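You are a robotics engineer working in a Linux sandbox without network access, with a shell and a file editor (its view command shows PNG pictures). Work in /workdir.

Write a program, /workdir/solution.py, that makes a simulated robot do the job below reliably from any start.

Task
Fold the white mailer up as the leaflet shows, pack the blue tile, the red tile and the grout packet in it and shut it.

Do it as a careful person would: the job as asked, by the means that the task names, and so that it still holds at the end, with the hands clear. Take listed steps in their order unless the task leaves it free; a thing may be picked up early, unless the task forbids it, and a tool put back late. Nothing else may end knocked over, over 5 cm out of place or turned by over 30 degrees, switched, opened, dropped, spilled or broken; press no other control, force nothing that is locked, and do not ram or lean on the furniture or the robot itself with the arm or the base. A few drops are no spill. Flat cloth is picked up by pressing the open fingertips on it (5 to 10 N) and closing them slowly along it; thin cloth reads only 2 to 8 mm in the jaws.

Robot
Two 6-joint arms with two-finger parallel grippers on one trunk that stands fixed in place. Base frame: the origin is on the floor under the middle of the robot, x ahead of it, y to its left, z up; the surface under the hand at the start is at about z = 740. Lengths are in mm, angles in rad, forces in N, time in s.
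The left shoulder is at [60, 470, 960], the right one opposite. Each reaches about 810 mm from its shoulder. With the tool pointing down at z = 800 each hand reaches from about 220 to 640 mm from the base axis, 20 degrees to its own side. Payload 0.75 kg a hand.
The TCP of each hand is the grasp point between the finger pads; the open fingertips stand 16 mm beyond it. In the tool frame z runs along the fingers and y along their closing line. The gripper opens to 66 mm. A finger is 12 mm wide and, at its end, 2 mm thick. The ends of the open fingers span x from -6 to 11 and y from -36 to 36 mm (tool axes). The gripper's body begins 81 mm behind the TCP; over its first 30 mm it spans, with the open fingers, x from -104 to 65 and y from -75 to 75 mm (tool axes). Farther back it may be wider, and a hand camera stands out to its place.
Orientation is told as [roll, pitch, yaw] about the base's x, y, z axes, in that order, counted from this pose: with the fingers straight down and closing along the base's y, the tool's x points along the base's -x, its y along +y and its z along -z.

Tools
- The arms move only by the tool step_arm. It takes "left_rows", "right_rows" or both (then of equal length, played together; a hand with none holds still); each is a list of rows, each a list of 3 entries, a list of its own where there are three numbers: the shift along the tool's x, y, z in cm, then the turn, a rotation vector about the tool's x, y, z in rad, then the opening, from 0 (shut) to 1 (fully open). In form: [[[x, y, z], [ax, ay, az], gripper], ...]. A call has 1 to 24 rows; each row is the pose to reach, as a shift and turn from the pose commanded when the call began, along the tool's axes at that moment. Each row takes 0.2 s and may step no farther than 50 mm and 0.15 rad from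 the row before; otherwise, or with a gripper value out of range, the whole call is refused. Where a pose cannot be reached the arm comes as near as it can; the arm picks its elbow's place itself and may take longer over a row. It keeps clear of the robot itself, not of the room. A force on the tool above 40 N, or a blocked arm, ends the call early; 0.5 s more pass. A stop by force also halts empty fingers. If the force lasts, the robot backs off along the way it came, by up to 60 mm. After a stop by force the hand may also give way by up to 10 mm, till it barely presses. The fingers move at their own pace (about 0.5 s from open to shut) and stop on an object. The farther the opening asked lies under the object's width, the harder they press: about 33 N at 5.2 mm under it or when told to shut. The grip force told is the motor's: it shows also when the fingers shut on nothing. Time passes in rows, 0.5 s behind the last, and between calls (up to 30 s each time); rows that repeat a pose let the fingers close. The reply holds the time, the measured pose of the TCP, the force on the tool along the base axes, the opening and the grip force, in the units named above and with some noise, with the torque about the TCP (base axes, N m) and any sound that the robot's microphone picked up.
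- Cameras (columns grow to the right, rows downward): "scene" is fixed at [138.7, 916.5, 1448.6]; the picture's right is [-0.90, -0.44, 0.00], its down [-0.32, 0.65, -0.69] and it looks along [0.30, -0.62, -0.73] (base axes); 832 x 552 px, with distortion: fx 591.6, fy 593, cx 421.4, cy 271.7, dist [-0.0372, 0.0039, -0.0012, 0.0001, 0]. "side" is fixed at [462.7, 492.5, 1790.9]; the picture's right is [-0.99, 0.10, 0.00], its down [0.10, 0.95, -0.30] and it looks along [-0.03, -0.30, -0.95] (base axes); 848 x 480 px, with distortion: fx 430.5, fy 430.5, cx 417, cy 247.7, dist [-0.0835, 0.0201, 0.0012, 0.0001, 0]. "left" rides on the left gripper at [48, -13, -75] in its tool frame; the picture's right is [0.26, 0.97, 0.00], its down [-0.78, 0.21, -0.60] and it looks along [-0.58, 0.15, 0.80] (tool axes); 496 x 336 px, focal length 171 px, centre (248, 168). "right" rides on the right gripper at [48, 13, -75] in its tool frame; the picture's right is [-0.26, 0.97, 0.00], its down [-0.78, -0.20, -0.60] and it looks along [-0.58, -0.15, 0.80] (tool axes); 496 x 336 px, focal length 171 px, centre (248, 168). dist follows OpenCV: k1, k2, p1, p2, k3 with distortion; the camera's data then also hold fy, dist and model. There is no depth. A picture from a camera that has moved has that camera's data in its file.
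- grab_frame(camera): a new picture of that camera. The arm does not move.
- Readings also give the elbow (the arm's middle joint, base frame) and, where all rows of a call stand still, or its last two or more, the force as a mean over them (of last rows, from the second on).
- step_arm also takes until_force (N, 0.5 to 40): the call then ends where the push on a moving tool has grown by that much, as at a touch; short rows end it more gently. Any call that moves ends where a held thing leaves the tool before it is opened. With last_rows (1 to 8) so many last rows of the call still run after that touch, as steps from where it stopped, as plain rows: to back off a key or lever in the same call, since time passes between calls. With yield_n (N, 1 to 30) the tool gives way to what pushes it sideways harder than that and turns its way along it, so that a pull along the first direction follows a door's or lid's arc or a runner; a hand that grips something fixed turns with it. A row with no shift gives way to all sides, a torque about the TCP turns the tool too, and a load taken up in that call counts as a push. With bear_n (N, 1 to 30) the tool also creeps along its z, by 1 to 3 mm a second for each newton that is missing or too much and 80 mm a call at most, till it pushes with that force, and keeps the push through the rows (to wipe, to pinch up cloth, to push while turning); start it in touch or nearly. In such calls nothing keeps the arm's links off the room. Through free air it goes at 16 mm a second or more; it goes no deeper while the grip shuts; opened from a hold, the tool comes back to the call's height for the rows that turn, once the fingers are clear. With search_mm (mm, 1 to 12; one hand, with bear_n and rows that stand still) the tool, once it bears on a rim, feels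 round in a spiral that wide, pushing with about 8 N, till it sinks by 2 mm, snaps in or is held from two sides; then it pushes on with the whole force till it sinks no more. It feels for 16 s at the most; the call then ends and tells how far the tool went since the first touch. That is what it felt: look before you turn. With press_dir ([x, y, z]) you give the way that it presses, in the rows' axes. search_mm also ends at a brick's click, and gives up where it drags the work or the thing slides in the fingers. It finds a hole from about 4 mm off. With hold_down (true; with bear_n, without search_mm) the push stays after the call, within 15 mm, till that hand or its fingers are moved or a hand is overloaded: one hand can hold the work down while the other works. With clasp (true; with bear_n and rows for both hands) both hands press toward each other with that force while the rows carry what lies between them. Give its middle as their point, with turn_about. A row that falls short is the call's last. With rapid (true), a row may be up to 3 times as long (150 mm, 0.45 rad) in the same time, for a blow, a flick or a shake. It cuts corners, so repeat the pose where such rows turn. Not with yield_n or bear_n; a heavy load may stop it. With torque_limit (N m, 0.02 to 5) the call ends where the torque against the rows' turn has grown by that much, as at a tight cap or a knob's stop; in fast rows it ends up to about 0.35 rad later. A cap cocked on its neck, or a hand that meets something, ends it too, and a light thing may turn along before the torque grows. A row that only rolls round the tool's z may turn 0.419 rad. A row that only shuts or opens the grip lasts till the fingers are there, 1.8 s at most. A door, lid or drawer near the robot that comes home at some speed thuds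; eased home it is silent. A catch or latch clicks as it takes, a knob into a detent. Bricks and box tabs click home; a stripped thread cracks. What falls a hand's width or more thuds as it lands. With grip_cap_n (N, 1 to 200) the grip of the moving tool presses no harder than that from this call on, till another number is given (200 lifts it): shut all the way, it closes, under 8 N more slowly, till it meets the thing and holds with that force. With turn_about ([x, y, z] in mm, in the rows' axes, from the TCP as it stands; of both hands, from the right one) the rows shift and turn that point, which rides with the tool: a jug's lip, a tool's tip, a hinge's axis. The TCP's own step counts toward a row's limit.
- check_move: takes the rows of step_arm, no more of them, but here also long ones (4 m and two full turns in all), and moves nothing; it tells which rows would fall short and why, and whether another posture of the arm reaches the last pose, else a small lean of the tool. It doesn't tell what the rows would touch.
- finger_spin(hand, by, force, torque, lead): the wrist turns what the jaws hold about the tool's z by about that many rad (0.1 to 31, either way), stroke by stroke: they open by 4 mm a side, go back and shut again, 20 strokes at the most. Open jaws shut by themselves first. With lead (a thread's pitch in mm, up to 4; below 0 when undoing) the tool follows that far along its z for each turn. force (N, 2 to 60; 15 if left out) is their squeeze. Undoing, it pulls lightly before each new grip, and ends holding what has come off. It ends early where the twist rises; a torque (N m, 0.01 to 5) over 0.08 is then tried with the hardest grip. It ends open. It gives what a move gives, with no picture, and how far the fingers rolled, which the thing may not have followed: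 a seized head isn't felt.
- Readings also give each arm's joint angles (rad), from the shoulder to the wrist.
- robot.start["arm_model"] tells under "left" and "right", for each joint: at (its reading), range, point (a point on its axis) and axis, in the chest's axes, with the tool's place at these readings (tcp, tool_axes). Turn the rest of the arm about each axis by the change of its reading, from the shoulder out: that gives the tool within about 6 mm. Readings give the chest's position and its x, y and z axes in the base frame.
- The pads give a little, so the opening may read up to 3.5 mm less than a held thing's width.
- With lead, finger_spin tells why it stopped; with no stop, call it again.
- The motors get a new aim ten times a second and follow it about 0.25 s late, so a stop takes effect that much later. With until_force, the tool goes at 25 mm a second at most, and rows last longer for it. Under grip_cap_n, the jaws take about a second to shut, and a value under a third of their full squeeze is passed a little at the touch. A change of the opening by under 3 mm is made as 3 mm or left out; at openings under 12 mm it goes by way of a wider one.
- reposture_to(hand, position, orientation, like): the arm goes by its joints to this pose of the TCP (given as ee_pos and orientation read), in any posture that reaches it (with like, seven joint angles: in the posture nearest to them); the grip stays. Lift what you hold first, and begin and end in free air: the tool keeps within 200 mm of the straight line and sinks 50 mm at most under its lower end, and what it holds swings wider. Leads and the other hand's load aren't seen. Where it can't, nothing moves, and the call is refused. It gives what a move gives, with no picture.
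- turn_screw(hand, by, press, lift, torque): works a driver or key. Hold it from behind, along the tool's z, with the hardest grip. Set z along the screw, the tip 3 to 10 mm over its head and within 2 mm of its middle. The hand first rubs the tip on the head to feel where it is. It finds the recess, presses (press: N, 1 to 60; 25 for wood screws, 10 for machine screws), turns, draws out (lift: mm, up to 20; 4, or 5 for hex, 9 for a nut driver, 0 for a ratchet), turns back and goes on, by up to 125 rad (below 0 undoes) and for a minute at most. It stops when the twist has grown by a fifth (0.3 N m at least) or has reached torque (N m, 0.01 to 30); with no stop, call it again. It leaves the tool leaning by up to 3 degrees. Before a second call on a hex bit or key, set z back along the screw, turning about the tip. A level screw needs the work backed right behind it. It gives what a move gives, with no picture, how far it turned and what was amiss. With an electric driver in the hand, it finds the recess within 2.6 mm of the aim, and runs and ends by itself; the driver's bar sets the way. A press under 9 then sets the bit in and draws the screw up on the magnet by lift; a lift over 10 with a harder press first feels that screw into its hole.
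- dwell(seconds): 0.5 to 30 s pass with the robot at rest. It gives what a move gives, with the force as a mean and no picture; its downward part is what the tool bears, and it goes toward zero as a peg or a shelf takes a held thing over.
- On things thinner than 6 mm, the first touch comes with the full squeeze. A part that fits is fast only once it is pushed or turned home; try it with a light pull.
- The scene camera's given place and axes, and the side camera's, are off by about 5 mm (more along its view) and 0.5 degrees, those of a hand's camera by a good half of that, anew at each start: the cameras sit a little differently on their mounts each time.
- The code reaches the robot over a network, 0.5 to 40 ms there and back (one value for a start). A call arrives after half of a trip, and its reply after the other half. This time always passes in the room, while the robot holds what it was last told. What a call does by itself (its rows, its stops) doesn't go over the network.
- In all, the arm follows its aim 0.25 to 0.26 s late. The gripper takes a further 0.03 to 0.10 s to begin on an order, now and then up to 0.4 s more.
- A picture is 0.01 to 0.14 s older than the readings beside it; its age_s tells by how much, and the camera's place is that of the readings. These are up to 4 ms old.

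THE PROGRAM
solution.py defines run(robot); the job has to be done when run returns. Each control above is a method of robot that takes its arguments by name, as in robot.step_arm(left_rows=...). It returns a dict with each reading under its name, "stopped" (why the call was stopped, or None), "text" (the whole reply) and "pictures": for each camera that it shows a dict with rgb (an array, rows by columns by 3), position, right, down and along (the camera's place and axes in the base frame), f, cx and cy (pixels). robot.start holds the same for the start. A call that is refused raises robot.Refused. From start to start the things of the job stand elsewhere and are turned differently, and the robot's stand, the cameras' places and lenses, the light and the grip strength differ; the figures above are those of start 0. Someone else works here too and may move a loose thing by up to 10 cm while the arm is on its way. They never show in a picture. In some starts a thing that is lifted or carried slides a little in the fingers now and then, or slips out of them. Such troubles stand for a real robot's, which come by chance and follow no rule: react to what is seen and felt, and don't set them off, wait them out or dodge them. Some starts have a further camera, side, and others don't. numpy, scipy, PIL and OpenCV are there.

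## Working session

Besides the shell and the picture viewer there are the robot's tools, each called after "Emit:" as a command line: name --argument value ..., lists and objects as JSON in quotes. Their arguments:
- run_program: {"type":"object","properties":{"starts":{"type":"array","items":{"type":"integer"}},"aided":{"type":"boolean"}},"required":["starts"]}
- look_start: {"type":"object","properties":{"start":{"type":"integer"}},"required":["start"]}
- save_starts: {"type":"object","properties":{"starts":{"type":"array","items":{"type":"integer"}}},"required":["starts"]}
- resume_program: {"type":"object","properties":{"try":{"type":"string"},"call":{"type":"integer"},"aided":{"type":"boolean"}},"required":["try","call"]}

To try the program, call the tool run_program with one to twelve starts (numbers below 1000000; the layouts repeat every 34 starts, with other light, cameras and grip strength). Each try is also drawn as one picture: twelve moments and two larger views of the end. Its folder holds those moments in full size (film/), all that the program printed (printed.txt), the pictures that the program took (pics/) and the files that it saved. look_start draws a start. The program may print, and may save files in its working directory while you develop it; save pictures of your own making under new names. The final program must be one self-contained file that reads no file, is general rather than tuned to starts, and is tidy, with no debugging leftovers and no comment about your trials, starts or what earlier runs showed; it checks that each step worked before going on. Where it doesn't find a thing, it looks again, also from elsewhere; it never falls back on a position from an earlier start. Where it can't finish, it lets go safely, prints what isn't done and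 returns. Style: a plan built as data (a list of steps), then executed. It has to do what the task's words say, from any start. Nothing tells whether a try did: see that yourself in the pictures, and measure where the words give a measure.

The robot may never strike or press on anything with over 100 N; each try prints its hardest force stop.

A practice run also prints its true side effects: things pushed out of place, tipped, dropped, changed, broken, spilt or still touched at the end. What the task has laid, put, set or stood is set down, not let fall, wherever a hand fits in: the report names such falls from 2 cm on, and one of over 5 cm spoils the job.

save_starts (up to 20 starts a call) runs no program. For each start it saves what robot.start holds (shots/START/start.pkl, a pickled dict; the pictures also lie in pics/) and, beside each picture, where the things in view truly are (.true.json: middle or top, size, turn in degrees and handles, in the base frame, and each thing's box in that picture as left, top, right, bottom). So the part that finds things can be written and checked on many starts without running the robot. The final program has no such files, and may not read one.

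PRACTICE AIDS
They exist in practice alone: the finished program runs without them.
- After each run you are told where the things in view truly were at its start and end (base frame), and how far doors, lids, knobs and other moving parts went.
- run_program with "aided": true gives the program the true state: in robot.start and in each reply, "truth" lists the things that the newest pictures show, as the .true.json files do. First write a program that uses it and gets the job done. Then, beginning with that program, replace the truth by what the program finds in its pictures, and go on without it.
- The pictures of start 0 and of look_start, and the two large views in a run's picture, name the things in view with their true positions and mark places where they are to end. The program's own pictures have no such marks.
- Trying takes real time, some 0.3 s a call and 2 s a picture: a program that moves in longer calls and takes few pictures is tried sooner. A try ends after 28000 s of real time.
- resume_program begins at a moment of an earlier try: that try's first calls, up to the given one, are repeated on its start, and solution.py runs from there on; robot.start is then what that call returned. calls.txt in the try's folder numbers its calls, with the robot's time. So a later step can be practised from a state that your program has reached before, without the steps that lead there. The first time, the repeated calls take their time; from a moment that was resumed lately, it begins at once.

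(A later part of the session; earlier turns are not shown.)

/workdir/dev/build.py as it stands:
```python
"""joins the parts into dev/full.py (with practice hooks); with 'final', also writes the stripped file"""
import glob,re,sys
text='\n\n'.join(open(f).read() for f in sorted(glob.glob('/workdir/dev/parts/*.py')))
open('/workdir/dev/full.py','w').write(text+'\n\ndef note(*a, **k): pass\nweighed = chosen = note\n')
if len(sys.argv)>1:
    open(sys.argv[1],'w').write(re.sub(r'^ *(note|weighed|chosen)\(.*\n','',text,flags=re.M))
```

```bash
cd /workdir/dev; cat parts/d_walls.py parts/e_sides.py
```

```text
# ---------------------------------------------------------- ears and walls

EAR_LENGTH = 57.2
UPRIGHT = {"front": 90, "back": 90}
RIGHT_EARS = ["right front ear", "right back ear"]


def sprung_back(angle):
    """Where a crease comes to rest after it has been bent so far."""
    return 0.55 * (angle - 8)


def slope_of(job, name):
    return np.arccos(min(job.local(name)[2, 2], 1)) / DEG


def pin_blank(job):
    """Pins the blank's right end to the table with the right hand."""
    rig, corner = job.rig, [7.8, 0, 16]

    def tool(way, height):
        tilt, u, bearing = way
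        return job.at([u, 0, height], slant(tilt, compass(180 + bearing)), compass(270 + bearing), corner)

    if job.ways.get("right") == "pin":
        return
    ways = [(tilt, u, bearing) for tilt, u in ((50, 205), (42, 215), (33, 222)) for bearing in (0, -12)]
    way = job.approach("right", ways, lambda way: [(tool(way, 40), {}), (tool(way, 0), {})], OPEN, NAMES, enough=8)
    rig.move("right", tool(way, 1), speed=8)
    for push in (8, 18):
        rig.move("right", tool(way, 1), push=-push * W)
    note(job, "pinned", "right", point=corner)
    if place(rig.tool("right"), corner)[2] > TABLE + 5:
        raise Failure("the right hand does not get down to the blank")
    job.ways["right"] = "pin"


def tip_flap(job, name, radius, spots, most):
    """Stands one fingertip on a flat flap's crease, nips its edge with the other and tips it up."""
    rig, hinge = job.rig, PANELS[name][1][0]
    s, span = np.sign(hinge), min(radius, 61)
    last = most if radius > span else 0.6 * most

    def tool(way, angle, height=0.0, roll=0.0):
        v, spin = way
        lift = turn(-s * angle * DEG * V)
        return job.at([hinge - s, v, height] + lift @ [s * radius, 0, 0], slant(angle + level + roll, s * U),
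                      spin * s * U, pad(span, spin))

    def feel(roll, finger):
        rig.move("left", tool(way, 0, -1.5 + max(roll, 0), roll), push=-4 * W, rest=1)
        return place(rig.tool("left"), pad(OPEN, finger * way[1]))[2]

    for _ in range(6):
        if slope_of(job, name) > 5:
            return
        level = -1.3
        way = job.approach("left", product(job.in_turn(name, spots), (1, -1)), lambda way: [
            (tool(way, *key), {}) for key in ((0, 45), (0, 0), (most, 0))], OPEN, job.lying(), enough=8)
        rig.move("left", [tool(way, 0, 10, -2), tool(way, 0, 0, -2)], speed=6)
        table, card = feel(-2, 1), feel(2, -1)
        level = -np.clip(card - table - 0.1, 0.3, 2.7) / OPEN / DEG
        rig.move("left", tool(way, 0, -1.2), push=-4 * W)
        rig.move("left", tool(way, 0, -1.2), span - 3, push=-4 * W)
        note(job, f"felt {table:.2f} {card:.2f} nipped %.2f %.2f" % tuple(place(rig.tool("left"), pad(rig.arms["left"].width, finger * way[1]))[2] for finger in (1, -1)))
        with suppress(Slip):
            rig.move("left", [tool(way, a, -1.2) for a in np.r_[steps(0, most, 5), steps(most, last, 5)[1:]]],
                     span - 9, push=-4 * W - 3 * s * job.belief.base()[:3, 0], grip_cap_n=8, carrying=True)
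        note(job, "tipped", cam="left")
        rig.move("left", raised(rig.aimed("left"), 45), OPEN, 15, rest=1, grip_cap_n=200)
        job.expect({name: sprung_back(most)})
        job.look("left", measure=[name])
    if slope_of(job, name) <= 5:
        raise Failure(f"the {name} did not come up")


def swing_flap(job, name, length, spots, most, gap):
    """Puts one finger behind a flap's raised edge and swings it over; gives the hand's pose for any angle."""
    hinge, axis = (np.r_[v, 0] for v in PANELS[name][1:3])
    out, first = unit(hinge), job.angle(name)

    def tool(way, angle, clear=0.0, height=0.0):
        tilt, spot, spin, lean = way
        lie = turn(max(angle, 84 - tilt) * DEG * axis) @ out
        bite = np.interp(angle, [60, 90], [min(length * np.sin(first * DEG) - 1.7, 12), 12])
        edge = place(job.local(name, {name: angle}), hinge + length * out + spot * abs(axis) - CARD / 2 * W)
        return job.at(edge + (clear - np.interp(angle, [25, 70], [3, 0])) * out + height * W - bite * lie,
                      turn(lean * DEG * np.interp(angle, [30, 60], [0, 1]) * abs(out)) @ slant(tilt, -out),
                      spin * out, pad(gap, spin))

    way = job.approach("left", product((12, 5), spots, (1, -1), (0, 20)), lambda way: [
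        (tool(way, first, 9, 40), {})] + [(tool(way, angle), {name: angle}) for angle in steps(first, most, 30)],
        gap, job.lying(name), enough=8)
    first = job.angle(name)
    job.rig.move("left", [tool(way, first, 9)] + [tool(way, a) for a in steps(first, max(first, 48), 6)], speed=8)
    job.rig.move("left", [tool(way, a) for a in steps(max(first, 48), most, 8)])
    note(job, "most")
    return partial(tool, way)


def fold_ear(job, side, end):
    """Bends an ear far over, so that it stays standing."""
    ear, spots, rest = f"{side} {end} ear", ENDS[end] * np.array([88, 78, 100, 72]), sprung_back(142)
    for _ in range(3):
        tip_flap(job, ear, EAR_LENGTH, spots, 40)
        tool = swing_flap(job, ear, EAR_LENGTH, spots, 146, 40)
        job.rig.move("left", [tool(a) for a in steps(146, rest - 5, 8)] + [tool(rest - 5, 8), tool(rest - 5, 8, 35)],
                     speed=15, rest=1)
        job.expect({ear: rest})
        job.look("left", measure=[ear])
        if bent(job, ear, 64):
            return
    raise Failure(f"the {ear} does not stand")


def bent(job, crease, least):
    return job.angle(crease) >= least


def raise_wall(job, end, most):
    """Raises the front or back wall by its left ear; one that is raised only part way is let back down."""
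    rig, e, ear = job.rig, ENDS[end], f"left {end} ear"

    def tool(way, wall, flap, out=0):
        bias, spin, _ = way
        frame = job.local(ear, {end: wall, ear: flap})
        return job.at(place(frame, [-127, e * 108, 0]), frame[:3, :3] @ compass(-e * (most - 32 + bias)),
                      spin * frame[:3, 2], TIP + out * W)

    def keys(way):
        first, free = job.angle(end), job.angle(ear)
        if most < 85:
            return np.array([(first, free), (most, free + way[2]), (sprung_back(most), free)])
        return np.array([(first, free), (np.clip(first + 15, 60, 80), 90), (most, 95 + way[2])])

    def path(way):
        first, middle, last = keys(way)
        return [(tool(way, *first, 40), {})] + [(tool(way, *key), {end: key[0], ear: key[1]}) for key in np.r_[
            np.linspace(first, middle, 4), np.linspace(middle, last, 3)[1:]]]

    way = job.approach("left", product((0, -7, 7, -14, 14, -22), (1, -1), (0, -6, 6, 12)), path, 24, [ear], enough=15)
    rig.move("left", tool(way, *keys(way)[0]), speed=10)
    rig.grip("left", 0)
    rig.move("left", [tool(way, *key) for key in between(keys(way), 5)])
    note(job, "most", cam="right")
    job.expect(dict(zip((end, ear), keys(way)[-1])))


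def crease_wall(job, end, most):
    raise_wall(job, end, most)
    job.rig.grip("left", 24)
    job.back_off("left", 40)
    job.look("left", "right", measure=[end])


def on_ears(job, way, canted=0.0, height=0.0, inward=0.0):
    """The pose and opening in which a hand's fingers lie across the right ears' top edges."""
    tilt, skew = way
    front, back = (place(job.local(f"right {end} ear", UPRIGHT), [117, e * 125.9, 0]) for end, e in ENDS.items())
    depths, s = np.array([14 + skew, 14]), np.sign(tilt)
    touches = np.c_[7.8 + 0.2 * depths, [0, 0], 16 - depths]
    span = np.sqrt(np.sum((back - front) ** 2 - (touches[1] - touches[0]) ** 2))
    opening = span - (1.2 + 0.27 * depths).sum()
    touches[:, 1] = (opening / 2 + 1.2 + 0.27 * depths) * [s, -s]
    inside = hand_pose(np.eye(4), touches[0], touches[1] - touches[0], W, np.zeros(3))
    cant = turn(canted * DEG * U)
    across = job.at(front + [-inward, 0, height], cant @ (back - front), cant @ slant(tilt, -U), np.zeros(3))
    return across @ inverse(inside), min(opening, OPEN)


def stand_front_wall(job):
    """The left hand swings the front wall up and holds it until a right finger bears on its ear."""
    rig = job.rig
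    upright = inverse(job.belief.base()) @ swing_flap(job, "front", HEIGHT, (-35, -55), 94, OPEN)(94)
    spin = -np.sign(upright[1, 1])
    for opening in (14, 0):
        rig.move("left", job.at(place(upright, pad(OPEN, spin)), slant(6, -V), -spin * V, pad(opening, spin)),
                 opening, 8, rest=1)
    job.expect({"front": 92, "left front ear": 88, "left outer": job.angle("left outer") - 6})
    job.look("left", "right", measure=["front"])
    if not bent(job, "front", 80):
        raise Failure("the front wall did not come up")
    job.ways["right"] = way = job.roomiest("right", product((62, 55, 58, 68), (10, 18, 3, -3)), lambda way: [
        (on_ears(job, way, 22, 30)[0], {}), (on_ears(job, way, 22)[0], UPRIGHT),
        (on_ears(job, way, 0, 0, 12)[0], UPRIGHT)], 62, RIGHT_EARS)
    job.back_off("right", 10, 15)
    job.go("right", *on_ears(job, way, 22, 30), 2, [on_ears(job, way)[0]])
    job.look("right")
    rig.move("right", [on_ears(job, way, 22)], speed=6)
    rig.move("right", [on_ears(job, way, 22)], push=-8 * W)
    note(job, "pressed", "right", "right")
    rig.grip("left", 24)
    job.back_off("left", 40)
    job.look("left", "right", measure=["front"])
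    if not bent(job, "front", 80):
        raise Failure("the front wall does not stay up")


def stand_back_wall(job):
    """The left hand raises the back wall, and the right hand's other finger comes down on its ear."""
    rig, way = job.rig, job.ways["right"]
    raise_wall(job, "back", 91)
    rig.move("right", [on_ears(job, way, a) for a in steps(22, 0, 3)], push=-8 * W)
    rig.move("right", [on_ears(job, way)], push=-16 * W)
    rig.move("right", [on_ears(job, way, inward=12)], speed=4, push=-16 * W)
    note(job, "in", "right", "right")
    rig.grip("left", 20)
    job.back_off("left", 40)
    job.expect({"left back ear": 88, "right front ear": 97, "right back ear": 105, "left outer": None} | UPRIGHT)
    job.look(measure=ENDS)
    if not all(bent(job, end, 82) for end in ENDS):
        raise Failure("the walls do not stay up")


def lay_lid_back(job):
    """Bends the lid away, so that it leaves room over the box."""
    first, most = job.angle("lid"), -85

    def tool(way, angle, clear=0):
        closing, tilt = way
        return job.at(place(job.local("lid", {"lid": angle}), [-30, 225, 2 + clear]),
                      slant(np.interp(angle, [-60, 0], [15, tilt]), V), compass(closing))

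    if first < -30:
        return
    way = job.approach("left", product((180, 0, 90, 270), (42, 55)), lambda way: [(tool(way, first, 15), {})] + [
        (tool(way, a), {"lid": a}) for a in steps(first, most, 30)], 0, ["lid"])
    job.rig.move("left", [tool(way, a) for a in np.r_[steps(first, most, 6), steps(most, 0.4 * most, 5)]])
    job.back_off("left", 40)
    job.expect({"lid": most / 2})
    job.look("left", *job.rig.fixed, measure=["lid"])
    if job.angle("lid") > -25:
        raise Failure("the lid does not stay back")
# ------------------------------------------------------------ rolled sides

INNER_HINGE, INNER_EDGE = 168.7, 235.0
FINGER_END = 2.3


def curled(side, outer, top):
    """The angles of one side's three creases, from its outer wall's and the two upper ones' together."""
    return {side + " outer": outer, side + " rim": top / 2, side + " inner": top / 2}


def side_angles(job, side):
    return job.angle(side + " outer"), job.angle(side + " rim") + job.angle(side + " inner")


def side_panels(side):
    return [name for name in NAMES if side in name and "wing" not in name] + ["floor"]


def on_side(job, side, way, outer, top, opening=0.0, tilt=None):
    """The pose and opening with the lower fingertip on the outer face of a side's inner wall."""
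    (spin, u, v, yaw, _), s = way, SIDES[side]
    tilt = 90 - outer - top if tilt is None else tilt
    lie = turn(-s * (90 - tilt) * DEG * V)
    beneath = CARD / 2 + FINGER_END * max(np.sin((outer + top + tilt - 180) * DEG), 0)
    tip = place(job.local(side + " inner", curled(side, outer, top)), [s * u, v, -beneath])
    return job.at(tip, lie @ (compass(yaw) * [-s, 1, 1]), spin * lie[:, 2], pad(max(opening, CARD), -spin)), opening


def under_side(job, side, way, u, w, opening):
    """The pose with the lower fingertip at a place beside or under a side's edge."""
    tool, spot = on_side(job, side, way, 0, 90 - way[-1])[0], place(job.belief.base(), [SIDES[side] * u, way[2], w])
    return pose(None, spot - place(tool, pad(opening, -way[0]))) @ tool


def reach_side(job, side, options, keys, opening, w):
    return job.approach(side, options, lambda way: [
        (under_side(job, side, way, *spot, opening), {}) for spot in ((255, w + 22), (240, w))] + [
        (on_side(job, side, way, *key)[0], curled(side, *key[:2])) for key in keys(way)], opening, side_panels(side))


def grip_side(job, side, way, outer, opening):
    """With a finger under a side's edge, lifts it a little and grips its inner wall by the faces."""
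    rig, top = job.rig, 90 - way[-1] - outer
    rig.move(side, [on_side(job, side, way, outer, top, opening)], speed=8)
    note(job, "under", side, side)
    rig.move(side, [on_side(job, side, way, outer, top, narrower) for narrower in steps(opening, 14, 10)]
             + [(on_side(job, side, way, outer, top)[0], 14)])
    rig.grip(side, 0)
    note(job, "grip", side)
    job.expect(curled(side, outer, top))


def crease_left_side(job):
    """Swings the left side up once, so that it rests steeply enough to shove the ears in."""
    rig, keys = job.rig, [(12, 28), (28, 12), (108, 24), (53, 8)]
    tip_flap(job, "left inner", INNER_EDGE - INNER_HINGE, (0, -10, 10), 30)
    way = reach_side(job, "left", product((1, -1), (205,), (0,), (0, 15, -15), (50,)),
                     lambda _: between(keys, 25), 40, 3)
    rig.move("left", under_side(job, "left", way, 245, 3.3, 40), speed=8, rest=1)
    rig.settle("left")
    rig.move("left", [under_side(job, "left", way, *spot, 40) for spot in ((230, 3.3), (215, 10))], speed=5)
    grip_side(job, "left", way, keys[0][0], 40)
    rig.move("left", [on_side(job, "left", way, *key) for key in between(keys, 6)])
    rig.grip("left", 24)
    job.back_off("left", 45)
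    job.expect(curled("left", *keys[-1]))
    job.look(measure=["left outer", "left inner"])


def astride(job, side, way, outer, top, tilt, spare=0.0, clear=0.0):
    """The pose and opening with one fingertip on a side's inner wall and the other behind its outer wall."""
    (spin, v, lean), s = way, SIDES[side]
    edge = place(job.local(side + " inner", curled(side, outer, top)), [s * INNER_EDGE, v, -CARD / 2 - clear])
    lie = max(outer + top, 114 - tilt) * DEG
    tip = edge - 22 * np.array([s * np.cos(lie), 0, np.sin(lie)])
    thick = FINGER_END * (outer + top < 180 - tilt)
    across = HALF_LENGTH + np.interp(top, [150, 170], [3.5, CARD / 2]) - s * tip[0]
    opening = np.clip(spare + across / np.cos(tilt * DEG) - thick, 0, OPEN)
    pointing = turn(lean * DEG * U) @ slant(tilt, -s * U)
    return job.at(tip, pointing, spin * U, pad(opening + 2 * thick, -s * spin)), opening


def lock_side(job, side, way, keys):
    """Rolls a side's inner wall down, squeezes it against the outer one and strokes it down till its tabs click."""
    rig, clicks = job.rig, 0
    rig.move("left", [astride(job, side, way, *key) for key in between(keys, 8)])
    note(job, "rolled", cam="left")
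    for attempt in range(3):
        if attempt:
            rig.grip("left", 14, grip_cap_n=200)
            rig.move("left", astride(job, side, way, 90, 176, -6)[0])
        rig.move("left", [astride(job, side, way, 90, *key)[0] for key in ((166, -6), (169, -2), (174, 3), (180, 6))
                          if not attempt or key[0] > 170], 0, rest=2)
        note(job, "squeezed", cam="left")
        clicks += rig.heard.count("click")
        if rig.arms["left"].width < 3:
            raise Failure(f"the {side} side is not between the fingers")
        upright = astride(job, side, way, 90, 180, -2)[0]
        upright[:3, 3] += place(rig.tool("left"), TIP) - place(upright, TIP)
        rig.move("left", upright, 0)
        clicks += rig.heard.count("click")
        if clicks < 2:
            rig.move("left", raised(upright, -7), 0, 3, rest=2, push=-15 * W, grip_cap_n=8)
            clicks += rig.heard.count("click")
            note(job, f"seated {clicks}", cam="left")
            rig.move("left", rig.tool("left"), 0)
        if clicks >= 2:
            break
    rig.grip("left", 30, grip_cap_n=200)
    job.back_off("left", 85)
    job.expect(curled(side, 90, 180) | {f"{side} {end} ear": 90 for end in ENDS}, 1)
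    job.expect(UPRIGHT, 3)
    job.look(measure=[side + " inner"])
    if side_angles(job, side)[1] < 168:
        raise Failure(f"the {side} side does not stay rolled in")
    job.locked.add(side)


def roll_left_side(job):
    outer, top = side_angles(job, "left")
    keys = [(outer, top, 50), (70, max(top, 24), 46), (88, max(top, 50), 45), (90, 90, 27), (90, 135, 6), (90, 163, -6)]
    way = job.approach("left", product((1, -1), (0, -15), (0, 12, 24)), lambda way: [
        (astride(job, "left", way, *keys[0], clear=20)[0], {})] + [
        (astride(job, "left", way, *key)[0], curled("left", *key[:2])) for key in keys], 0, side_panels("left"))
    job.rig.move("left", [astride(job, "left", way, *keys[0])], speed=10)
    lock_side(job, "left", way, keys)


def leave_ears(job):
    rig = job.rig
    for push in (8, 4, 0):
        rig.move("right", rig.aimed("right"), push=-push * W)
    rig.move("right", raised(rig.aimed("right"), 8), speed=2)
    job.back_off("right", 10, 20)
    job.back_off("right", 60, 25)
    del job.ways["right"]
    job.expect(dict.fromkeys(RIGHT_EARS, 75))
    job.expect(UPRIGHT, 3)
    job.look(measure=RIGHT_EARS)


def on_left_wall(job, way, w=20.0, tipped=0.0):
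    """The pose in which the left hand grips the rolled left side from above, with the box tipped up on that side."""
    spin, lean = way
    tip = turn(-tipped * DEG * V)
    return job.at(tip @ [2.5, 0, w] - HALF_LENGTH * U, tip @ slant(lean, V), spin * tip @ U)


def grip_left_wall(job):
    way = job.approach("left", product((1, -1), (0, 12, 24)), lambda way: [
        (on_left_wall(job, way, *key), {}) for key in ((90, 0), (20, 0), (20, 12))], 30, side_panels("left"), enough=8)
    job.rig.move("left", on_left_wall(job, way), speed=15, rest=1)
    job.rig.grip("left", 0)
    return partial(on_left_wall, job, way, 20)


RIGHT_WAYS = list(product((1,), (194,), (-33,), (16, 12, 20, 24, 8, 28, 4), (50, 56, 62)))


def right_swing(way):
    """Outer wall's angle, upper creases' angle, opening and hand's tilt, as a finger swings the right side over."""
    tilt = way[-1]
    return [(10, 20, OPEN, tilt), (50, 8, OPEN, tilt), (74, 12, OPEN, tilt), (88, 42, OPEN, tilt),
            (90, 66, 40, tilt), (90, 148 - tilt, 0, tilt)]


def take_right_side(job):
    """Tips the box by its left wall, for the right hand to get a finger under the right side."""
    rig, tipping = job.rig, grip_left_wall(job)
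    job.ways["right"] = way = reach_side(job, "right", RIGHT_WAYS, right_swing, OPEN, 20)
    rig.move("left", tipping(12), speed=3)
    note(job, "tilted", "left", "right")
    rig.move("right", [under_side(job, "right", way, u, 20, OPEN) for u in (248, 224)], speed=10)
    rig.move("left", tipping(0), speed=3)
    grip_side(job, "right", way, 8, OPEN)
    rig.grip("left", 30)
    job.back_off("left", 70)
    job.look("left", "right", measure=["right inner"])
    if slope_of(job, "right inner") < 15:
        raise Failure("the right hand has not got the right side")


def raise_right_side(job):
    """Drags the right ears in with the left hand while the right one swings the outer wall up past them."""
    rig, hold = job.rig, job.ways["right"]
    way = job.approach("left", product((-55, -48), (10, 18, 3)), lambda way: [
        (on_ears(job, way, 0, *key)[0], {}) for key in ((30, 0), (0, 0), (0, 16))], 62, side_panels("right"))
    rig.move("left", [on_ears(job, way)], speed=8)
    rig.move("left", [on_ears(job, way)], push=-10 * W)
    rig.move("left", [on_ears(job, way, inward=16)], speed=4, push=-10 * W)
    note(job, "ears", "left", "left")
    keys = [(8, 82 - hold[-1], 0), (10, 20, OPEN), (50, 8, OPEN), (72, 8, OPEN), (42, 4, OPEN)]
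    for pair in zip(keys, keys[1:]):
        rig.move("right", [on_side(job, "right", hold, *key, hold[-1]) for key in between(pair, 8)])
        note(job, str(pair[1]), "right")
    rig.move("left", [on_ears(job, way, 0, 35, 16)], speed=12)
    job.expect(curled("right", *keys[-1][:2]) | dict.fromkeys(RIGHT_EARS, 88))
    job.look("left", "right", measure=["right outer"])


def swing_right_side(job):
    """Pins the floor with the left hand while the right one swings the right side up and over."""
    rig, (outer, top) = job.rig, side_angles(job, "right")

    def tool(way, w):
        spin, v = way
        return job.at([-48, v, w], -W, spin * V)

    def keys(hold):
        return [(outer, top, OPEN, hold[-1])] + [(max(a, outer), max(b, top), *rest)
                                                 for a, b, *rest in right_swing(hold)[1:]]

    if "right" not in job.ways:
        job.ways["right"] = job.approach("right", RIGHT_WAYS, lambda way: [
            (on_side(job, "right", way, *keys(way)[0])[0] @ pose(None, [0, -8, -55]), {})] + [
            (on_side(job, "right", way, *key)[0], {}) for key in keys(way)], OPEN, side_panels("right"))
    way = job.approach("left", product((-1, 1), (-12, -22)), lambda way: [
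        (tool(way, w), curled("right", 90, bend)) for w, bend in ((90, 0), (2, 60), (2, 90))], 0, ["floor"])
    rig.move("left", tool(way, 2), speed=20)
    rig.move("left", tool(way, 2), push=-7 * W)
    note(job, "pinned")
    hold = job.ways["right"]
    rig.move("right", [on_side(job, "right", hold, *key) for key in between(keys(hold), 8)])
    note(job, "over", "right", "left")
    job.back_off("left", 85)
    job.expect(curled("right", *keys(hold)[-1][:2]) | dict.fromkeys(RIGHT_EARS, 90))
    job.look("left", "right", measure=["right outer", "right inner"])
    if min(side_angles(job, "right")) < 65:
        raise Failure("the right side did not swing over")


def roll_right_side(job):
    """The left hand takes the right side over from the right hand, and rolls it in."""
    rig, (outer, top) = job.rig, side_angles(job, "right")
    keys = [(outer, top + 10, -36, 20), (outer, top + 12, 14, 20), (90, 118, 14, 0), (90, 135, 6, 0), (90, 163, -6, 0)]
    way = job.approach("left", product((-1, 1), (18, 10, 26), (12, 6, 0)), lambda way: [
        (astride(job, "right", way, *keys[0], 28)[0], {})] + [
        (astride(job, "right", way, *key)[0], {}) for key in keys], OPEN, side_panels("right"), 2)
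    rig.move("left", [astride(job, "right", way, *keys[0])], speed=8)
    note(job, "taken", "left", "left")
    job.back_off("right", 0, 8)
    job.back_off("right", 190)
    del job.ways["right"]
    rig.move("left", [astride(job, "right", way, *key) for key in between(keys[:2], 7)])
    note(job, "astride", "left", "left")
    lock_side(job, "right", way, keys[1:])
```

```bash
cd /workdir/dev; cat parts/f_pack.py parts/g_shut.py parts/h_plan.py
```

```text
# ----------------------------------------------------------------- packing

GRIP_FORCE = {"blue tile": 28, "red tile": 28, "grout packet": 12}
GRASPS = [(spin, lean, roll) for roll in both_ways(0, 8) for lean in both_ways(0, 12, 24, 36, 48) for spin in (1, -1)]


def grasp(spin, lean, roll):
    """The tool's pose in a thing's frame, when it holds the thing across its width."""
    cant = turn(roll * DEG * U)
    height = 4 + 5 * abs(np.sin(lean * DEG)) + 25 * abs(np.sin(roll * DEG))
    return hand_pose(np.eye(4), height * W, cant @ slant(lean, U), cant @ (spin * V))


def berth(job, name):
    return job.belief.base() @ pose(about_z(90 * DEG), BERTHS[name])


def packed(job, name):
    return name in job.things and all(covers(job.belief.base(), (186, 128), corner)
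                                      for corner in place(job.things[name], block(name)))


def reaches(job, hand, tool, opening, points):
    rows = job.rig.posture(hand, [raised(tool, 45), tool])[0]
    return rows is not None and all(job.rig.gap(hand, q, opening, points) > 2 for q in rows)


def grips(job, hand, name, frame, ways):
    """Those of some ways of gripping a thing for which a hand has room at a place."""
    points = job.obstacles(without=[name, "board", "floor"])
    return [way for way in ways if reaches(job, hand, frame @ grasp(*way), SIZES[name][1], points)]


def check_grip(job, hand, name):
    if abs(job.rig.arms[hand].width - SIZES[name][1] + 1) > 6:
        raise Slip(f"the {name} is not in the {hand} hand")


def pick_up(job, hand, name, way):
    """Lifts a thing, and tells whether it was still where it had been seen."""
    rig, first = job.rig, job.things[name]
    job.go(hand, raised(first, 45) @ grasp(*way), OPEN, 2, [first @ grasp(*way)])
    if not sight(job, name, [rig.view(hand)]):
        return find_things(job, name)
    if np.abs(place(first, block(name)) - place(job.things[name], block(name))).max() > 15:
        return False
    tool = job.things[name] @ grasp(*way)
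    rig.move(hand, [raised(tool, 25), tool], speed=10, rest=1)
    rig.grip(hand, 0, grip_cap_n=GRIP_FORCE[name])
    note(job, "gripped", hand)
    del job.things[name]
    check_grip(job, hand, name)
    rig.arms[hand].load = inverse(grasp(*way)), SIZES[name]
    rig.move(hand, raised(tool, 45), speed=12)
    return True


def slid_by(job, hand, name):
    """How far a thing has slid along its length in the fingers."""
    held = job.rig.tool(hand) @ job.rig.arms[hand].load[0]
    frame, shown = fit_thing(name, [job.rig.view(hand, load=False)], held)
    note(job, f"held {shown:.2f} {(inverse(held) @ frame)[:2, 3]}", hand, thing=(name, frame))
    along, across = (inverse(held) @ frame)[:2, 3]
    return along if shown > 0.3 and abs(across) < 5 and abs(along) > 3 else 0.0


def set_down(job, hand, name, way, goal, drop):
    """Takes a held thing over the place that a function gives, and lowers it by so much until it stands."""
    rig = job.rig
    for _ in range(4):
        job.go(hand, raised(goal(), drop) @ grasp(*way), 0, 2, [goal() @ grasp(*way)])
        rig.settle(hand)
        check_grip(job, hand, name)
        if in_mailer(job, goal()[:2, 3]) and job.look(hand, *rig.fixed) > 15:
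            continue
        tool = goal() @ pose(None, -slid_by(job, hand, name) * U) @ grasp(*way)
        rig.move(hand, [raised(tool, drop), raised(tool, 6)], speed=14)
        rig.move(hand, raised(tool, -1.5), speed=4, rest=1)
        note(job, "down", hand)
        if rig.miss(hand)[2] > -9:
            rig.arms[hand].load = None
            rig.grip(hand, SIZES[name][1] + 6)
            rig.move(hand, raised(tool, drop), speed=20, rest=1, grip_cap_n=200)
            return sight(job, name, [rig.view(hand)])
        rig.move(hand, raised(tool, drop), speed=14)
    raise Failure(f"the {name} does not go down")


def carry(job, hand, name, ways, goal, drop):
    job.park(OTHER[hand])
    way = job.roomiest(hand, ways, lambda way: [(raised(goal(), h) @ grasp(*way), {}) for h in (drop, 0)],
                       SIZES[name][1] + 4, ["floor", *SIZES], enough=5)
    if pick_up(job, hand, name, way):
        set_down(job, hand, name, way, goal, drop)


def draw_nearer(job, name):
    """Drags a thing that no hand can grip towards the middle, by a fingertip on its top."""
    rig, top = job.rig, place(job.things[name], SIZES[name][2] * W)
    shift, points = pose(None, 45 * unit([350, 0, top[2]] - top)), job.obstacles(without=[name, "board"])
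    for tilt, hand, bearing, spin in product((0, 20, 40, 55), SIDES, (0, 90, -90), (90, -90, 0, 180)):
        bearing += np.arctan2(*(top - rig.arms[hand].shoulder)[1::-1]) / DEG
        tool = hand_pose(np.eye(4), top, slant(tilt, compass(bearing)), compass(bearing + spin))
        if reaches(job, hand, tool, 0, points) and reaches(job, hand, shift @ tool, 0, points):
            job.park(OTHER[hand])
            job.go(hand, raised(tool, 45), 0, 0, [tool])
            rig.move(hand, tool, speed=10)
            rig.move(hand, [tool, shift @ tool], speed=6, push=-8 * W)
            note(job, "drawn", hand, hand)
            rig.move(hand, raised(rig.tool(hand), 45))
            return find_things(job, name)
    raise Failure(f"the {name} is out of reach")


def relay(job, name, onward):
    """Brings a thing to a free place from which the left hand can take it in one of some ways."""
    points = job.obstacles(without=[name])[:, :2]
    spots = [lying_at(x, y, yaw * DEG) for y in (0, 40, -40, 80, -80, -120, -160) for x in (350, 380, 320, 410, 290)
             for yaw in (90, 120) if np.linalg.norm(points - [x, y], axis=1).min() > 75]
    for hand in SIDES:
        picks = grips(job, hand, name, job.things[name], GRASPS)[:4]
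        for spot in spots:
            if (puts := grips(job, hand, name, spot, picks)) and grips(job, "left", name, spot, onward):
                return carry(job, hand, name, puts, spot.copy, 45)
    draw_nearer(job, name)


def pack(job, name):
    """Brings a thing into the box with the left hand, by way of the right one if it lies too far off."""
    find_things(job, *(other for other in GOODS if not packed(job, other)))
    for _ in range(8):
        if name not in job.things:
            find_things(job, name)
        if packed(job, name):
            return
        walls = job.obstacles(without=["floor", *SIZES])
        onward = [way for way in product((1, -1), both_ways(0, 10, 20), (0,))
                  if reaches(job, "left", berth(job, name) @ grasp(*way), 54, walls)]
        for _ in range(2):
            job.things[name] = job.things[name] @ pose(about_z(np.pi))
            if ways := grips(job, "left", name, job.things[name], onward):
                carry(job, "left", name, ways, partial(berth, job, name), 90 - BERTHS[name][2])
                break
        else:
            relay(job, name, onward)
# ---------------------------------------------------------------- shutting

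TUCK_HINGE = 248.2
WINGS = ["left wing", "right wing"]
SHUT_FINGERS = np.concatenate([np.linspace(*finger_cuts(0, side)[0:3:2], 20).reshape(-1, 3) for side in (1, -1)])


def against(job, name, angles, spot, pointing, closing, clear=0.0):
    """The pose in which the shut fingers, their tips at a spot of a panel, touch its outer face."""
    frame = job.belief.base() @ job.local(name, angles)
    tool = job.at(place(job.local(name, angles), [*spot, 0]), pointing, closing)
    skin = place(inverse(frame) @ tool, SHUT_FINGERS)
    depth = skin[panel_at(skin[:, :2]) == NAMES.index(name), 2].max()
    return pose(None, -frame[:3, 2] * (depth + CARD / 2 + clear)) @ tool


def on_left_wing(job, way, wing, lid, out=0.0):
    bias, spin = way
    frame = job.local("left wing", {"left wing": wing, "lid": lid})
    return job.at(place(frame, [-130, 210, 0]), frame[:3, :3] @ compass(-np.interp(wing, [5, 80], [20, bias])),
                  spin * frame[:3, 2], TIP + out * W)


def on_right_wing(job, way, wing, lid, clear=0.0):
    bearing, closing = way
    return against(job, "right wing", {"right wing": wing, "lid": lid}, [130, 210],
                   slant(np.interp(wing, [30, 90], [58, 52]), compass(180 - bearing)), closing * V, clear)


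def fold_left_wing(job):
    """Grips the left wing, folds it square and steers the lid upright by it."""
    def keys():
        return [(job.angle("left wing"), job.angle("lid")), (max(job.angle("left wing"), 40), -5), (93, -5)]

    job.ways["left"] = way = job.approach("left", product((68, 62, 74), (1, -1)), lambda way: [
        (on_left_wing(job, way, *keys()[0], 45), {})] + [
        (on_left_wing(job, way, *key), {"left wing": key[0], "lid": key[1]})
        for key in between(keys() + [(93, 35)], 25)], 30, ["left wing"])
    job.rig.move("left", on_left_wing(job, way, *keys()[0]), speed=10)
    job.rig.grip("left", 0, grip_cap_n=8)
    job.rig.move("left", [on_left_wing(job, way, *key) for key in between(keys(), 5)])
    job.expect({"left wing": 93, "lid": -5})
    job.look("right", *job.rig.fixed, measure=["lid", "left wing"])
    if not bent(job, "left wing", 80):
        raise Failure("the left wing did not fold")


def fold_right_wing(job):
    """Pushes the right wing square with the shut fingers."""
    first, lid = job.angle("right wing"), job.angle("lid")
    job.ways["right"] = way = job.approach("right", product((-8, 0, 10), (1, -1)), lambda way: [
        (on_right_wing(job, way, first, lid, 22), {})] + [
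        (on_right_wing(job, way, *key), {"right wing": key[0], "lid": key[1]})
        for key in ((first, lid), (45, lid), (93, lid), (93, 45))], 0, ["right wing"])
    job.rig.move("right", [on_right_wing(job, way, wing, job.angle("lid")) for wing in steps(first, 94, 6)], speed=10)
    note(job, "folded", "right", "right")
    job.expect({"right wing": 94})


def lower_wings(job):
    """Both hands lower the lid until its wings are inside the walls."""
    rig, lids = job.rig, steps(-5, 36, 3)
    rig.play({hand: rig.line(hand, [(tool(job, job.ways[hand], wing, lid), 0) for lid in lids])
              for hand, tool, wing in (("left", on_left_wing, 93), ("right", on_right_wing, 94))})
    rig.move("right", [on_right_wing(job, job.ways["right"], 94, lids[-1], clear) for clear in (4, 8, 30)])
    del job.ways["right"]
    job.expect({"lid": lids[-1], "right wing": 88})
    job.look("right", *rig.fixed, measure=["lid", "right wing"])


def wings_inside(job):
    return bent(job, "lid", 28) and all(bent(job, wing, 84) for wing in WINGS)


def fold_tuck(job):
    """The right hand grips the tuck from the side, relieves the left hand and folds the tuck square."""
    rig = job.rig

    def keys():
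        return [(job.angle("tuck"), job.angle("lid")), (max(job.angle("tuck"), 20), 42), (90, 42)]

    def tool(way, tuck, lid, out=0.0):
        bias, spin = way
        frame = job.local("tuck", {"tuck": tuck, "lid": lid})
        return job.at(place(frame, [69, TUCK_HINGE + 35, 0]), frame[:3, :3] @ compass(180 + bias),
                      spin * frame[:3, 2], TIP + out * W)

    way = job.approach("right", product((0, -12), (1, -1)), lambda way: [(tool(way, *keys()[0], 40), {})] + [
        (tool(way, *key), {"tuck": key[0], "lid": key[1]}) for key in between(keys(), 25)],
        28, ["tuck", "right wing"], 2)
    rig.move("right", tool(way, *keys()[0]), speed=10)
    rig.grip("right", 0, grip_cap_n=15)
    if job.ways.pop("left", None):
        rig.grip("left", 24, grip_cap_n=200)
        job.back_off("left", 85)
    rig.move("right", [tool(way, *key) for key in between(keys(), 6)])
    job.expect({"tuck": 90, "lid": 42, "left wing": 88})
    job.look(measure=["lid", "tuck", *WINGS])
    if not (wings_inside(job) and bent(job, "tuck", 70)):
        raise Failure("the tuck did not fold")


def tuck_in(job):
    """The left hand pinches the lid and the tuck towards each other, and lowers the tuck behind the front wall."""
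    rig = job.rig

    def tool(way, tuck, lid, spare=0.0):
        spin, lean = way
        back, front = (place(job.local(name, {"tuck": tuck, "lid": lid}), [0, TUCK_HINGE + v, -CARD / 2])
                       for name, v in (("lid", -37), ("tuck", 40)))
        span = back - front
        return (job.at(front + span / 2, turn(lean * DEG * unit(span)) @ np.cross(span, U), spin * span),
                min(np.linalg.norm(span) + spare, OPEN))

    keys = [(job.angle("tuck"), job.angle("lid")), (118, 45), (118, 60), (108, 68)]
    way = job.approach("left", product((1, -1), (0, -15)), lambda way: [(raised(tool(way, *keys[0])[0], 50), {})] + [
        (tool(way, *key)[0], {"tuck": key[0], "lid": key[1]}) for key in keys[:-1]], OPEN, ["tuck", "lid"], 2)
    keys[0] = job.angle("tuck") + 3, job.angle("lid")
    rig.move("left", [tool(way, *keys[0], 12)], speed=10, rest=1)
    rig.grip("left", tool(way, *keys[0])[1])
    rig.grip("right", 8, grip_cap_n=200)
    job.back_off("right", 70)
    note(job, "taken", cam="right")
    for pair in zip(keys, keys[1:]):
        rig.move("left", [tool(way, *key) for key in between(pair, 4)])
        note(job, f"tuck {pair[1]}")
    rig.grip("left", tool(way, *keys[-1], 6)[1])
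    job.back_off("left", 60)
    job.expect({"tuck": 104, "lid": 68})
    job.look(measure=["lid", "tuck", *WINGS])


def tuck_inside(job):
    edge = place(job.local("tuck"), [0, 312, 0])
    return wings_inside(job) and edge[1] > -HALF_WIDTH - 2 and edge[2] < HEIGHT - 3


def press_lid(job):
    rig = job.rig

    def tool(closing, lid, clear=0.0):
        return against(job, "lid", {"lid": lid}, [0, TUCK_HINGE - 19], -W, compass(closing), clear)

    way = job.approach("left", (90, 270, 180, 0), lambda way: [
        (tool(way, job.angle("lid"), 35), {}), (tool(way, 90), {"lid": 90})], 0, ["lid", "tuck", "front"])
    rig.move("left", [tool(way, lid) for lid in steps(job.angle("lid"), 90, 2)], speed=8)
    note(job, "down")
    rig.move("left", tool(way, 90), push=-14 * W, rest=2)
    note(job, "pressed", "left", "right")
    rig.move("left", tool(way, 90, 50), speed=10, rest=5)
    job.expect({"lid": 90, "tuck": 90}, 2)
    job.look(measure=["lid", "tuck", *WINGS])


def shut(job):
    return tuck_inside(job) and slope_of(job, "lid") < 3
# -------------------------------------------------------------------- plan


def let_go(job):
    """Sets down what the hands carry, opens them and draws them back."""
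    rig = job.rig
    for hand, arm in rig.arms.items():
        if arm.load is not None and arm.width > 10:
            with suppress(Failure):
                rig.move(hand, raised(rig.tool(hand), TABLE - place(rig.tool(hand), TIP)[2]), speed=5, until_force=15)
        arm.load = None
        with suppress(Failure):
            rig.grip(hand, min(arm.width + 14, OPEN), grip_cap_n=200)
        for distance, lift in ((80, 12), (40, 30), (0, 60)):
            with suppress(Failure):
                job.back_off(hand, distance, lift)
                break
    job.ways.clear()


def clear_hands(job):
    for hand in ("right", "left", "right"):
        with suppress(Failure):
            job.park(hand)


def take_stock(job):
    """Looks anew at every crease that is not locked, from one place after another if need be."""
    loose = [name for name in CREASES if not any(name in side_panels(side) for side in job.locked)
             and "rim" not in name and not (job.locked and name in ENDS)]
    for shift, *attitude in job.in_turn("stock", [((-70, 60, 260), 0, 0, -30), ((-40, 150, 240), 10, -90, -70)]):
        with suppress(Failure):
            job.go("left", hovering(np.r_[job.belief.mean[:2], 0] + shift, *attitude), OPEN, 2)
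        with suppress(Failure):
            return job.look(measure=2 * loose)


def surveyed(job):
    return "board" in job.things


def calibrated(job, hand):
    return hand in job.calibrated


def locked(job, side):
    return side in job.locked


# What a step is for, the test that tells that it is done, and its moves: each a function with its arguments.
Step = namedtuple("Step", "purpose test moves")

PLAN = [
    Step("find the mailer and the goods", (surveyed,), [(survey,)]),
    Step("slide the mailer between the hands", (in_place, 2), [(slide_mailer,)]),
    Step("sight the mailer with the right hand", (calibrated, "right"), [(calibrate, "right")]),
    *(Step(f"crease the {side} {end} ear", (bent, f"{side} {end} ear", 62), [(pin_blank,), (fold_ear, side, end)])
      for side, end in (("left", "front"), ("left", "back"), ("right", "back"), ("right", "front"))),
    Step("crease the front wall", (bent, "front", 12), [(pin_blank,), (crease_wall, "front", 55)]),
    Step("crease the back wall", (bent, "back", 12), [(pin_blank,), (crease_wall, "back", 70)]),
    Step("crease the left side", (bent, "left outer", 35), [(pin_blank,), (crease_left_side,)]),
    Step("stand the walls up and roll in the left side", (locked, "left"),
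         [(pin_blank,), (stand_front_wall,), (stand_back_wall,), (lay_lid_back,), (roll_left_side,), (leave_ears,)]),
    Step("raise the right side", (bent, "right outer", 30), [(take_right_side,), (raise_right_side,)]),
    Step("roll in the right side", (locked, "right"), [(swing_right_side,), (roll_right_side,)]),
    Step("set the box straight", (in_place, 2), [(slide_mailer,)]),
    *(Step(f"pack the {name}", (packed, name), [(pack, name)]) for name in GOODS),
    Step("fold the wings in", (wings_inside,), [(fold_left_wing,), (fold_right_wing,), (lower_wings,)]),
    Step("tuck the flap in", (tuck_inside,), [(fold_tuck,), (tuck_in,)]),
    Step("press the lid shut", (shut,), [(press_lid,)]),
]
TRIES_PER_STEP = 4


def call(job, function, *arguments):
    return function(job, *arguments)


def work_through(job):
    """Does those steps of the plan that are not done yet; gives the step that fails, if one does."""
    for step in PLAN:
        try:
            if not call(job, *step.test):
                for move in step.moves:
                    call(job, *move)
                if not call(job, *step.test):
                    raise Failure("it did not come out as it should")
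        except Failure as trouble:
            print(f"Could not {step.purpose}: {trouble}")
            return step
    return None


def run(robot):
    job, failures = Job(robot), Counter()
    while step := work_through(job):
        let_go(job)
        failures[step.purpose] += 1
        if failures[step.purpose] >= TRIES_PER_STEP:
            print("Not done:", "; ".join(later.purpose for later in PLAN[PLAN.index(step):]))
            break
        if surveyed(job):
            take_stock(job)
    clear_hands(job)
```

```bash
cd /workdir/dev; cat harness.py; cat last; cat ed.py
```

```text
"""practice wrapper: logging, marks for resuming; the program itself (full.py) never sees the truth"""
import os; os.environ.setdefault('OMP_NUM_THREADS','1')
import pickle,glob,copy,traceback,time,sys,json
import full
from full import *
np.set_printoptions(precision=1,suppress=True,linewidth=200,legacy='1.25')
LONG={'front wall':'front','back wall':'back','lid':'lid','tuck flap':'tuck'}
for s in SIDES: LONG.update({f'{s} outer wall':f'{s} outer',f'{s} wall top':f'{s} rim',f'{s} inner wall':f'{s} inner',f'{s} lid wing':f'{s} wing',f'{s} front ear':f'{s} front ear',f'{s} back ear':f'{s} back ear'})
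def short(n): return ''.join(w[0] for w in n.split()) if ' ' in n else n[:1].upper()
def fmt(a,lo=1.5): return ' '.join(f'{short(k)}={a[k]:.0f}' for k in CREASES if k in a and abs(a[k])>lo)
class Proxy:
    def __init__(s,robot):
        s.rb=robot; s.start=robot.start; s.Refused=robot.Refused; s.n=0; s.th={}; s.when={}; s.told={}; s.f=open('log.txt','w'); s.log=[]; s.marks={}; s.r=robot.start; s.moved=0; s.take(s.r); s.t0=time.time()
    def take(s,r):
        for t in r.get('truth') or []: s.th[t['name']]=t; s.when[t['name']]=s.n
    def p(s,*a): print(*a,file=s.f,flush=True)
    def __getattr__(s,name):
        if name.startswith('_'): raise AttributeError(name)
        def call(**k):
            r=getattr(s.rb,name)(**k); s.n+=1; s.take(r)
            if name!='grab_frame': s.r=r; s.moved=s.n
            for l in r['text'].split('\n'):
                if l and not l.startswith(('left_','right_','chest','time_s','taken','left joints','right joints','stops so')): s.p('  >',s.n,l[:150])
            return r
        return call
    def angles(s): return {LONG[n[13:]]:t['now'] for n,t in s.th.items() if n[13:] in LONG and s.when.get(n,-1)>=s.moved}
H=None
def say(*a): H.p(H.n,*a)
def truth():
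    """what has truly changed since it was last told"""
    m=H.th.get('white mailer')
    if m is None: return ''
    now={**{short(k):v for k,v in H.angles().items()},'x':m['centre'][0],'y':m['centre'][1],'yaw':m['yaw'],'tilt':m['tilt']}
    new={k:v for k,v in now.items() if abs(v-H.told.get(k,0))>1.6}; H.told.update(new)
    return '| '+' '.join(f'{k}={v:.0f}' for k,v in new.items())
def wrong(job):
    A=H.angles(); a=job.belief.angles(); m=H.th.get('white mailer'); out=[]
    for k,v in A.items():
        if 'rim' in k: continue
        e=a[k]
        if 'inner' in k: r=k.replace('inner','rim'); e+=a[r]; v+=A.get(r,v)
        if abs(e-v)>4: out.append(f'{short(k)}~{e:.0f}/{v:.0f}')
    if m and np.linalg.norm(d:=job.belief.mean[:2]-m['centre'][:2]-H.__dict__.get('off',0))>4: out.append('d~%.0f,%.0f'%tuple(d)); H.off=H.__dict__.get('off',0)+d
    return ' '.join(out)
def note(job,tag,hand='left',cam=None,point=TIP,thing=None):
    rig=job.rig
    if thing:
        name,f=thing; t=H.th.get(name); yaw=np.arctan2(f[1,0],f[0,0])/DEG
        return say(tag,name[:4],'%.0f %.0f %.0f %.0f'%(*f[:3,3],yaw),'| err %.0f %.0f %.0f yaw %.0f tilt %.0f'%(*(f[:3,3]-[*t['centre'][:2],t['foot_top_z'][0]]),(yaw-t['yaw']+90)%180-90,t['tilt']) if t else '')
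    if tag.startswith(('blank','calib','route','!')): return say(tag,truth())
    if cam and CFG.get('pics',1): rig.view(cam); H.log[-1]['tag']=tag[:12]
    B=rig.belief.base()
    say(tag,hand[0].upper(),place(inverse(B),place(rig.tool(hand),point)).round().astype(int),'miss',rig.miss(hand,point)@B[:3,:3],'g',rig.arms[hand].width,'F',(np.array(H.r[hand+'_wrist_force'])@B[:3,:3]).round().astype(int),truth())
def chosen(best):
    if best[0]<3 or CFG.get('choices'): say('chose %.0f'%best[0],best[1])
def weighed(job,hand,option,ease,rows,opening,poses,clouds):
    rig=job.rig
    if not os.environ.get('W'): return
    if rows is None:
        q=np.array([0,0,1.5,0,1.5,0]); Q=np.array([q:=rig.arms[hand].joints_for(t,job.belief.errors(hand),q) for t in poses]); return print(option,'no posture',Q[:,2].min().round(2),Q[:,3],Q[:,4],Q[:,5])
    g=np.array([rig.gap(hand,q,opening,c) for q,c in zip(rows,clouds)]); k=g.argmin(); P=clouds[k]
    if g.min()>float(os.environ['W']):
        p=P[np.argmin([rig.gap(hand,rows[k],opening,p[None]) for p in P])]; T=rig.arms[hand].true_pose(rows[k],job.belief.errors(hand))
        print(option,round(ease),g.round().astype(int),'free' if rig.gap(hand,rows[k],opening,P[:0])<=g.min() else (*place(inverse(job.belief.base()),p).astype(int).tolist(),place(inverse(T),p).astype(int).tolist()),'q5',rows[:,4])
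full.note,full.chosen,full.weighed=note,chosen,weighed
CFG={}
_view,_observe,_call=Rig.view,Belief.observe,full.call
def view(rig,name,**k):
    v=_view(rig,name,**k)
    H.log.append(dict(n=H.n,tag=sys._getframe(1).f_code.co_name,cam=name,pic={a:b for a,b in v.picture.items() if a!='rgb'},q=v.q,hidden=np.packbits(v.hidden),C=v.camera,mean=rig.belief.mean.copy(),cov=np.diag(rig.belief.cov).copy(),angles=H.angles(),th={k:t for k,t in H.th.items() if k[13:] not in LONG})); return v
def observe(b,views,creases):
    ok=_observe(b,views,creases); a=b.angles()
    for e in H.log[-len(views):]: e['after']=b.mean.copy()
    say('look' if ok else 'LOST',''.join(v.name[:1+(v.name=='side')][-1] for v in views),'%d/%d'%(b.matched.sum(),b.seen.sum()),' '.join(f'{short(k)}:{a[k]:.0f}' for k in dict.fromkeys(creases)),wrong(H.job),truth()); return ok
class Stop(Exception): pass
def call(job,f,*a):
    r=_call(job,f,*a); fr=sys._getframe(1).f_locals
    if 'step' in fr and f is not fr['step'].test[0]:
        i=[s.purpose for s in FULL_PLAN].index(fr['step'].purpose); j=FULL_PLAN[i].moves.index((f,*a)); name=' '.join([f.__name__,*map(str,a)])
        rb=job.rig.robot; job.rig.robot=None; H.marks[H.n]=(name,(i,j),H.r['time_s'],pickle.dumps(job),dict(H.th)); job.rig.robot=rb
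        say('MARK',name,'t=%.0f real %.0f'%(H.r['time_s'],time.time()-H.t0))
        if name.startswith(CFG.get('stop','?')): raise Stop()
    return r
def printed(*a):
    print(*a); e=sys.exc_info()[1]
    say('PRINT',*a,'@'+' < '.join(f'{f.name}:{f.lineno}' for f in traceback.extract_tb(e.__traceback__)[:2:-1]) if e else '',truth())
    H.fails=H.__dict__.get('fails',0)+1
    if H.fails>CFG.get('fails',99): raise Stop()
Rig.view,Belief.observe,full.call,full.print=view,observe,call,printed
FULL_PLAN=list(PLAN)
def resumed(robot):
    best=None
    for f in sorted(glob.glob('/workdir/runs/*_'+os.getcwd().rsplit('_',1)[1]+'/marks2.pkl')):
        for n,(name,ij,t,blob,th) in pickle.load(open(f,'rb')).items():
            if abs(t-robot.start['time_s'])<12:
                job=pickle.loads(blob)
                d=sum(np.linalg.norm(a.forward(a.q)[:3,3]-robot.start[h+'_ee_pos']) for h,a in job.rig.arms.items())+abs(t-robot.start['time_s'])*.3
                if best is None or d<=best[0]: best=(d,name,ij,n,job,th,f)
    d,name,ij,H.n,job,th,f=best; H.th={**th,**H.th}; job.rig.robot=H; say('resumed',f[14:-11],name,round(d,1))
    for a in job.rig.arms.values(): a.read(robot.start)
    return job,ij
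def session(robot,main=None,**cfg):
    global H
    H=Proxy(robot); CFG.update(cfg)
    try:
        if robot.start['time_s']>.5:
            job,(i,j)=resumed(robot); rest=FULL_PLAN[i].moves[j+1:]; asked=[]
            def test(job): asked.append(1); return len(asked)>1 and _call(job,*FULL_PLAN[i].test)
            first=[Step(FULL_PLAN[i].purpose,(test,),rest)]+FULL_PLAN[i+1:]; through=full.work_through
            def once(job):
                full.PLAN=first; full.work_through=through
                try: s=through(job); return FULL_PLAN[i] if s is first[0] else s
                finally: full.PLAN=FULL_PLAN
            full.work_through=once
        else: job=Job(H)
        H.job=job
        if main: main(job)
        else:
            def made(robot): full.Job=Job; return job
            full.Job=made; full.run(H)
        say('END',fmt(job.belief.angles()),truth())
    except Stop: say('STOP')
    except Exception as e: H.p('  File "',' < '.join(f'{f.name}:{f.lineno}' for f in traceback.extract_tb(e.__traceback__)[:0:-1]),repr(e))
    finally: pickle.dump(H.log,open('log.pkl','wb')); pickle.dump(H.marks,open('marks2.pkl','wb'))
# ---- offline helpers
def rundir(run):
    r,_,s=str(run).partition(':'); return sorted(glob.glob(f'/workdir/runs/{"*" if r in "-" else "%03d"%int(r)}_start{s or "*"}'))[-1]
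def load(run):
    d=rundir(run); L=pickle.load(open(d+'/log.pkl','rb')); F=sorted(glob.glob(d+'/pics/*.png'),key=lambda f:int(os.path.basename(f).split('_')[0]))[-len(L):]
    for e,f in zip(L,F): assert e['cam'] in f; e['file']=f
    return L
def marks(run): return pickle.load(open(rundir(run)+'/marks2.pkl','rb'))
def job_at(run,n): M=marks(run); return pickle.loads(M[max([k for k in M if k<=n] or [min(M)])][3])
def viewof(e):
    p=dict(e['pic'],rgb=cv2.imread(e['file'])[:,:,::-1].copy()); s=p['rgb'].shape[:2]; v=View(e['cam'],p,e['q']); v.hidden=np.unpackbits(e['hidden'])[:s[0]*s[1]].reshape(s)>0; v.camera=e['C']; return v
def overlay(e,mean=None,sc=1.):
    v=viewof(e); im=cv2.resize(v.picture['rgb'][:,:,::-1],None,fx=sc,fy=sc,interpolation=cv2.INTER_CUBIC)
    i,X,px,n,kind,w=visible_marks(v,e['C'],Belief(None).panels(e.get('after',e['mean']) if mean is None else mean))
    for q,k in zip(px,kind): cv2.circle(im,tuple(int(a) for a in ((q+.5)*sc-.5)*16),16,[(0,0,255),(0,200,0),(0,255,255)][k],-1,cv2.LINE_AA,4)
    return im
def tile(ims,cols,name='sheet'):
    ims=ims+[ims[0]*0]*(-len(ims)%cols); cv2.imwrite(f'/workdir/view/{name}.png',np.vstack([np.hstack(ims[i:i+cols]) for i in range(0,len(ims),cols)]))
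def start(n):
    s=pickle.load(open(f'/workdir/shots/{n}/start.pkl','rb')); th={}
    for f in glob.glob(f'/workdir/shots/{n}/pics/*.true.json'):
        for t in json.load(open(f))['things']: th[t['name']]=t
    return s,th
import glob,os
def sub(old,new,count=1):
    hits=[f for f in glob.glob('/workdir/dev/parts/*.py') if old in open(f).read()]
    n=sum(open(f).read().count(old) for f in hits); assert n==count or (count==0 and n),(n,old[:80])
    for f in hits: s=open(f).read(); open(f,'w').write(s.replace(old,new))
def redef(name,new):
    """replaces a function or method"""
    import re
    for f in glob.glob('/workdir/dev/parts/*.py'):
        s=open(f).read(); ind=re.match(r' *',new.lstrip('\n'))[0]; m=re.search(rf'^{ind}def {name}\(.*\n(?:(?:{ind} +.*)?\n)*',s,re.M)
        if m: tail=m[0][len(m[0].rstrip('\n')):]; open(f,'w').write(s[:m.start()]+(new.strip('\n')+tail if new.strip() else '')+s[m.end():]); return
    assert 0,name
import atexit; atexit.register(lambda:os.system('python3 /workdir/dev/build.py'))cat: last: No such file or directory
```

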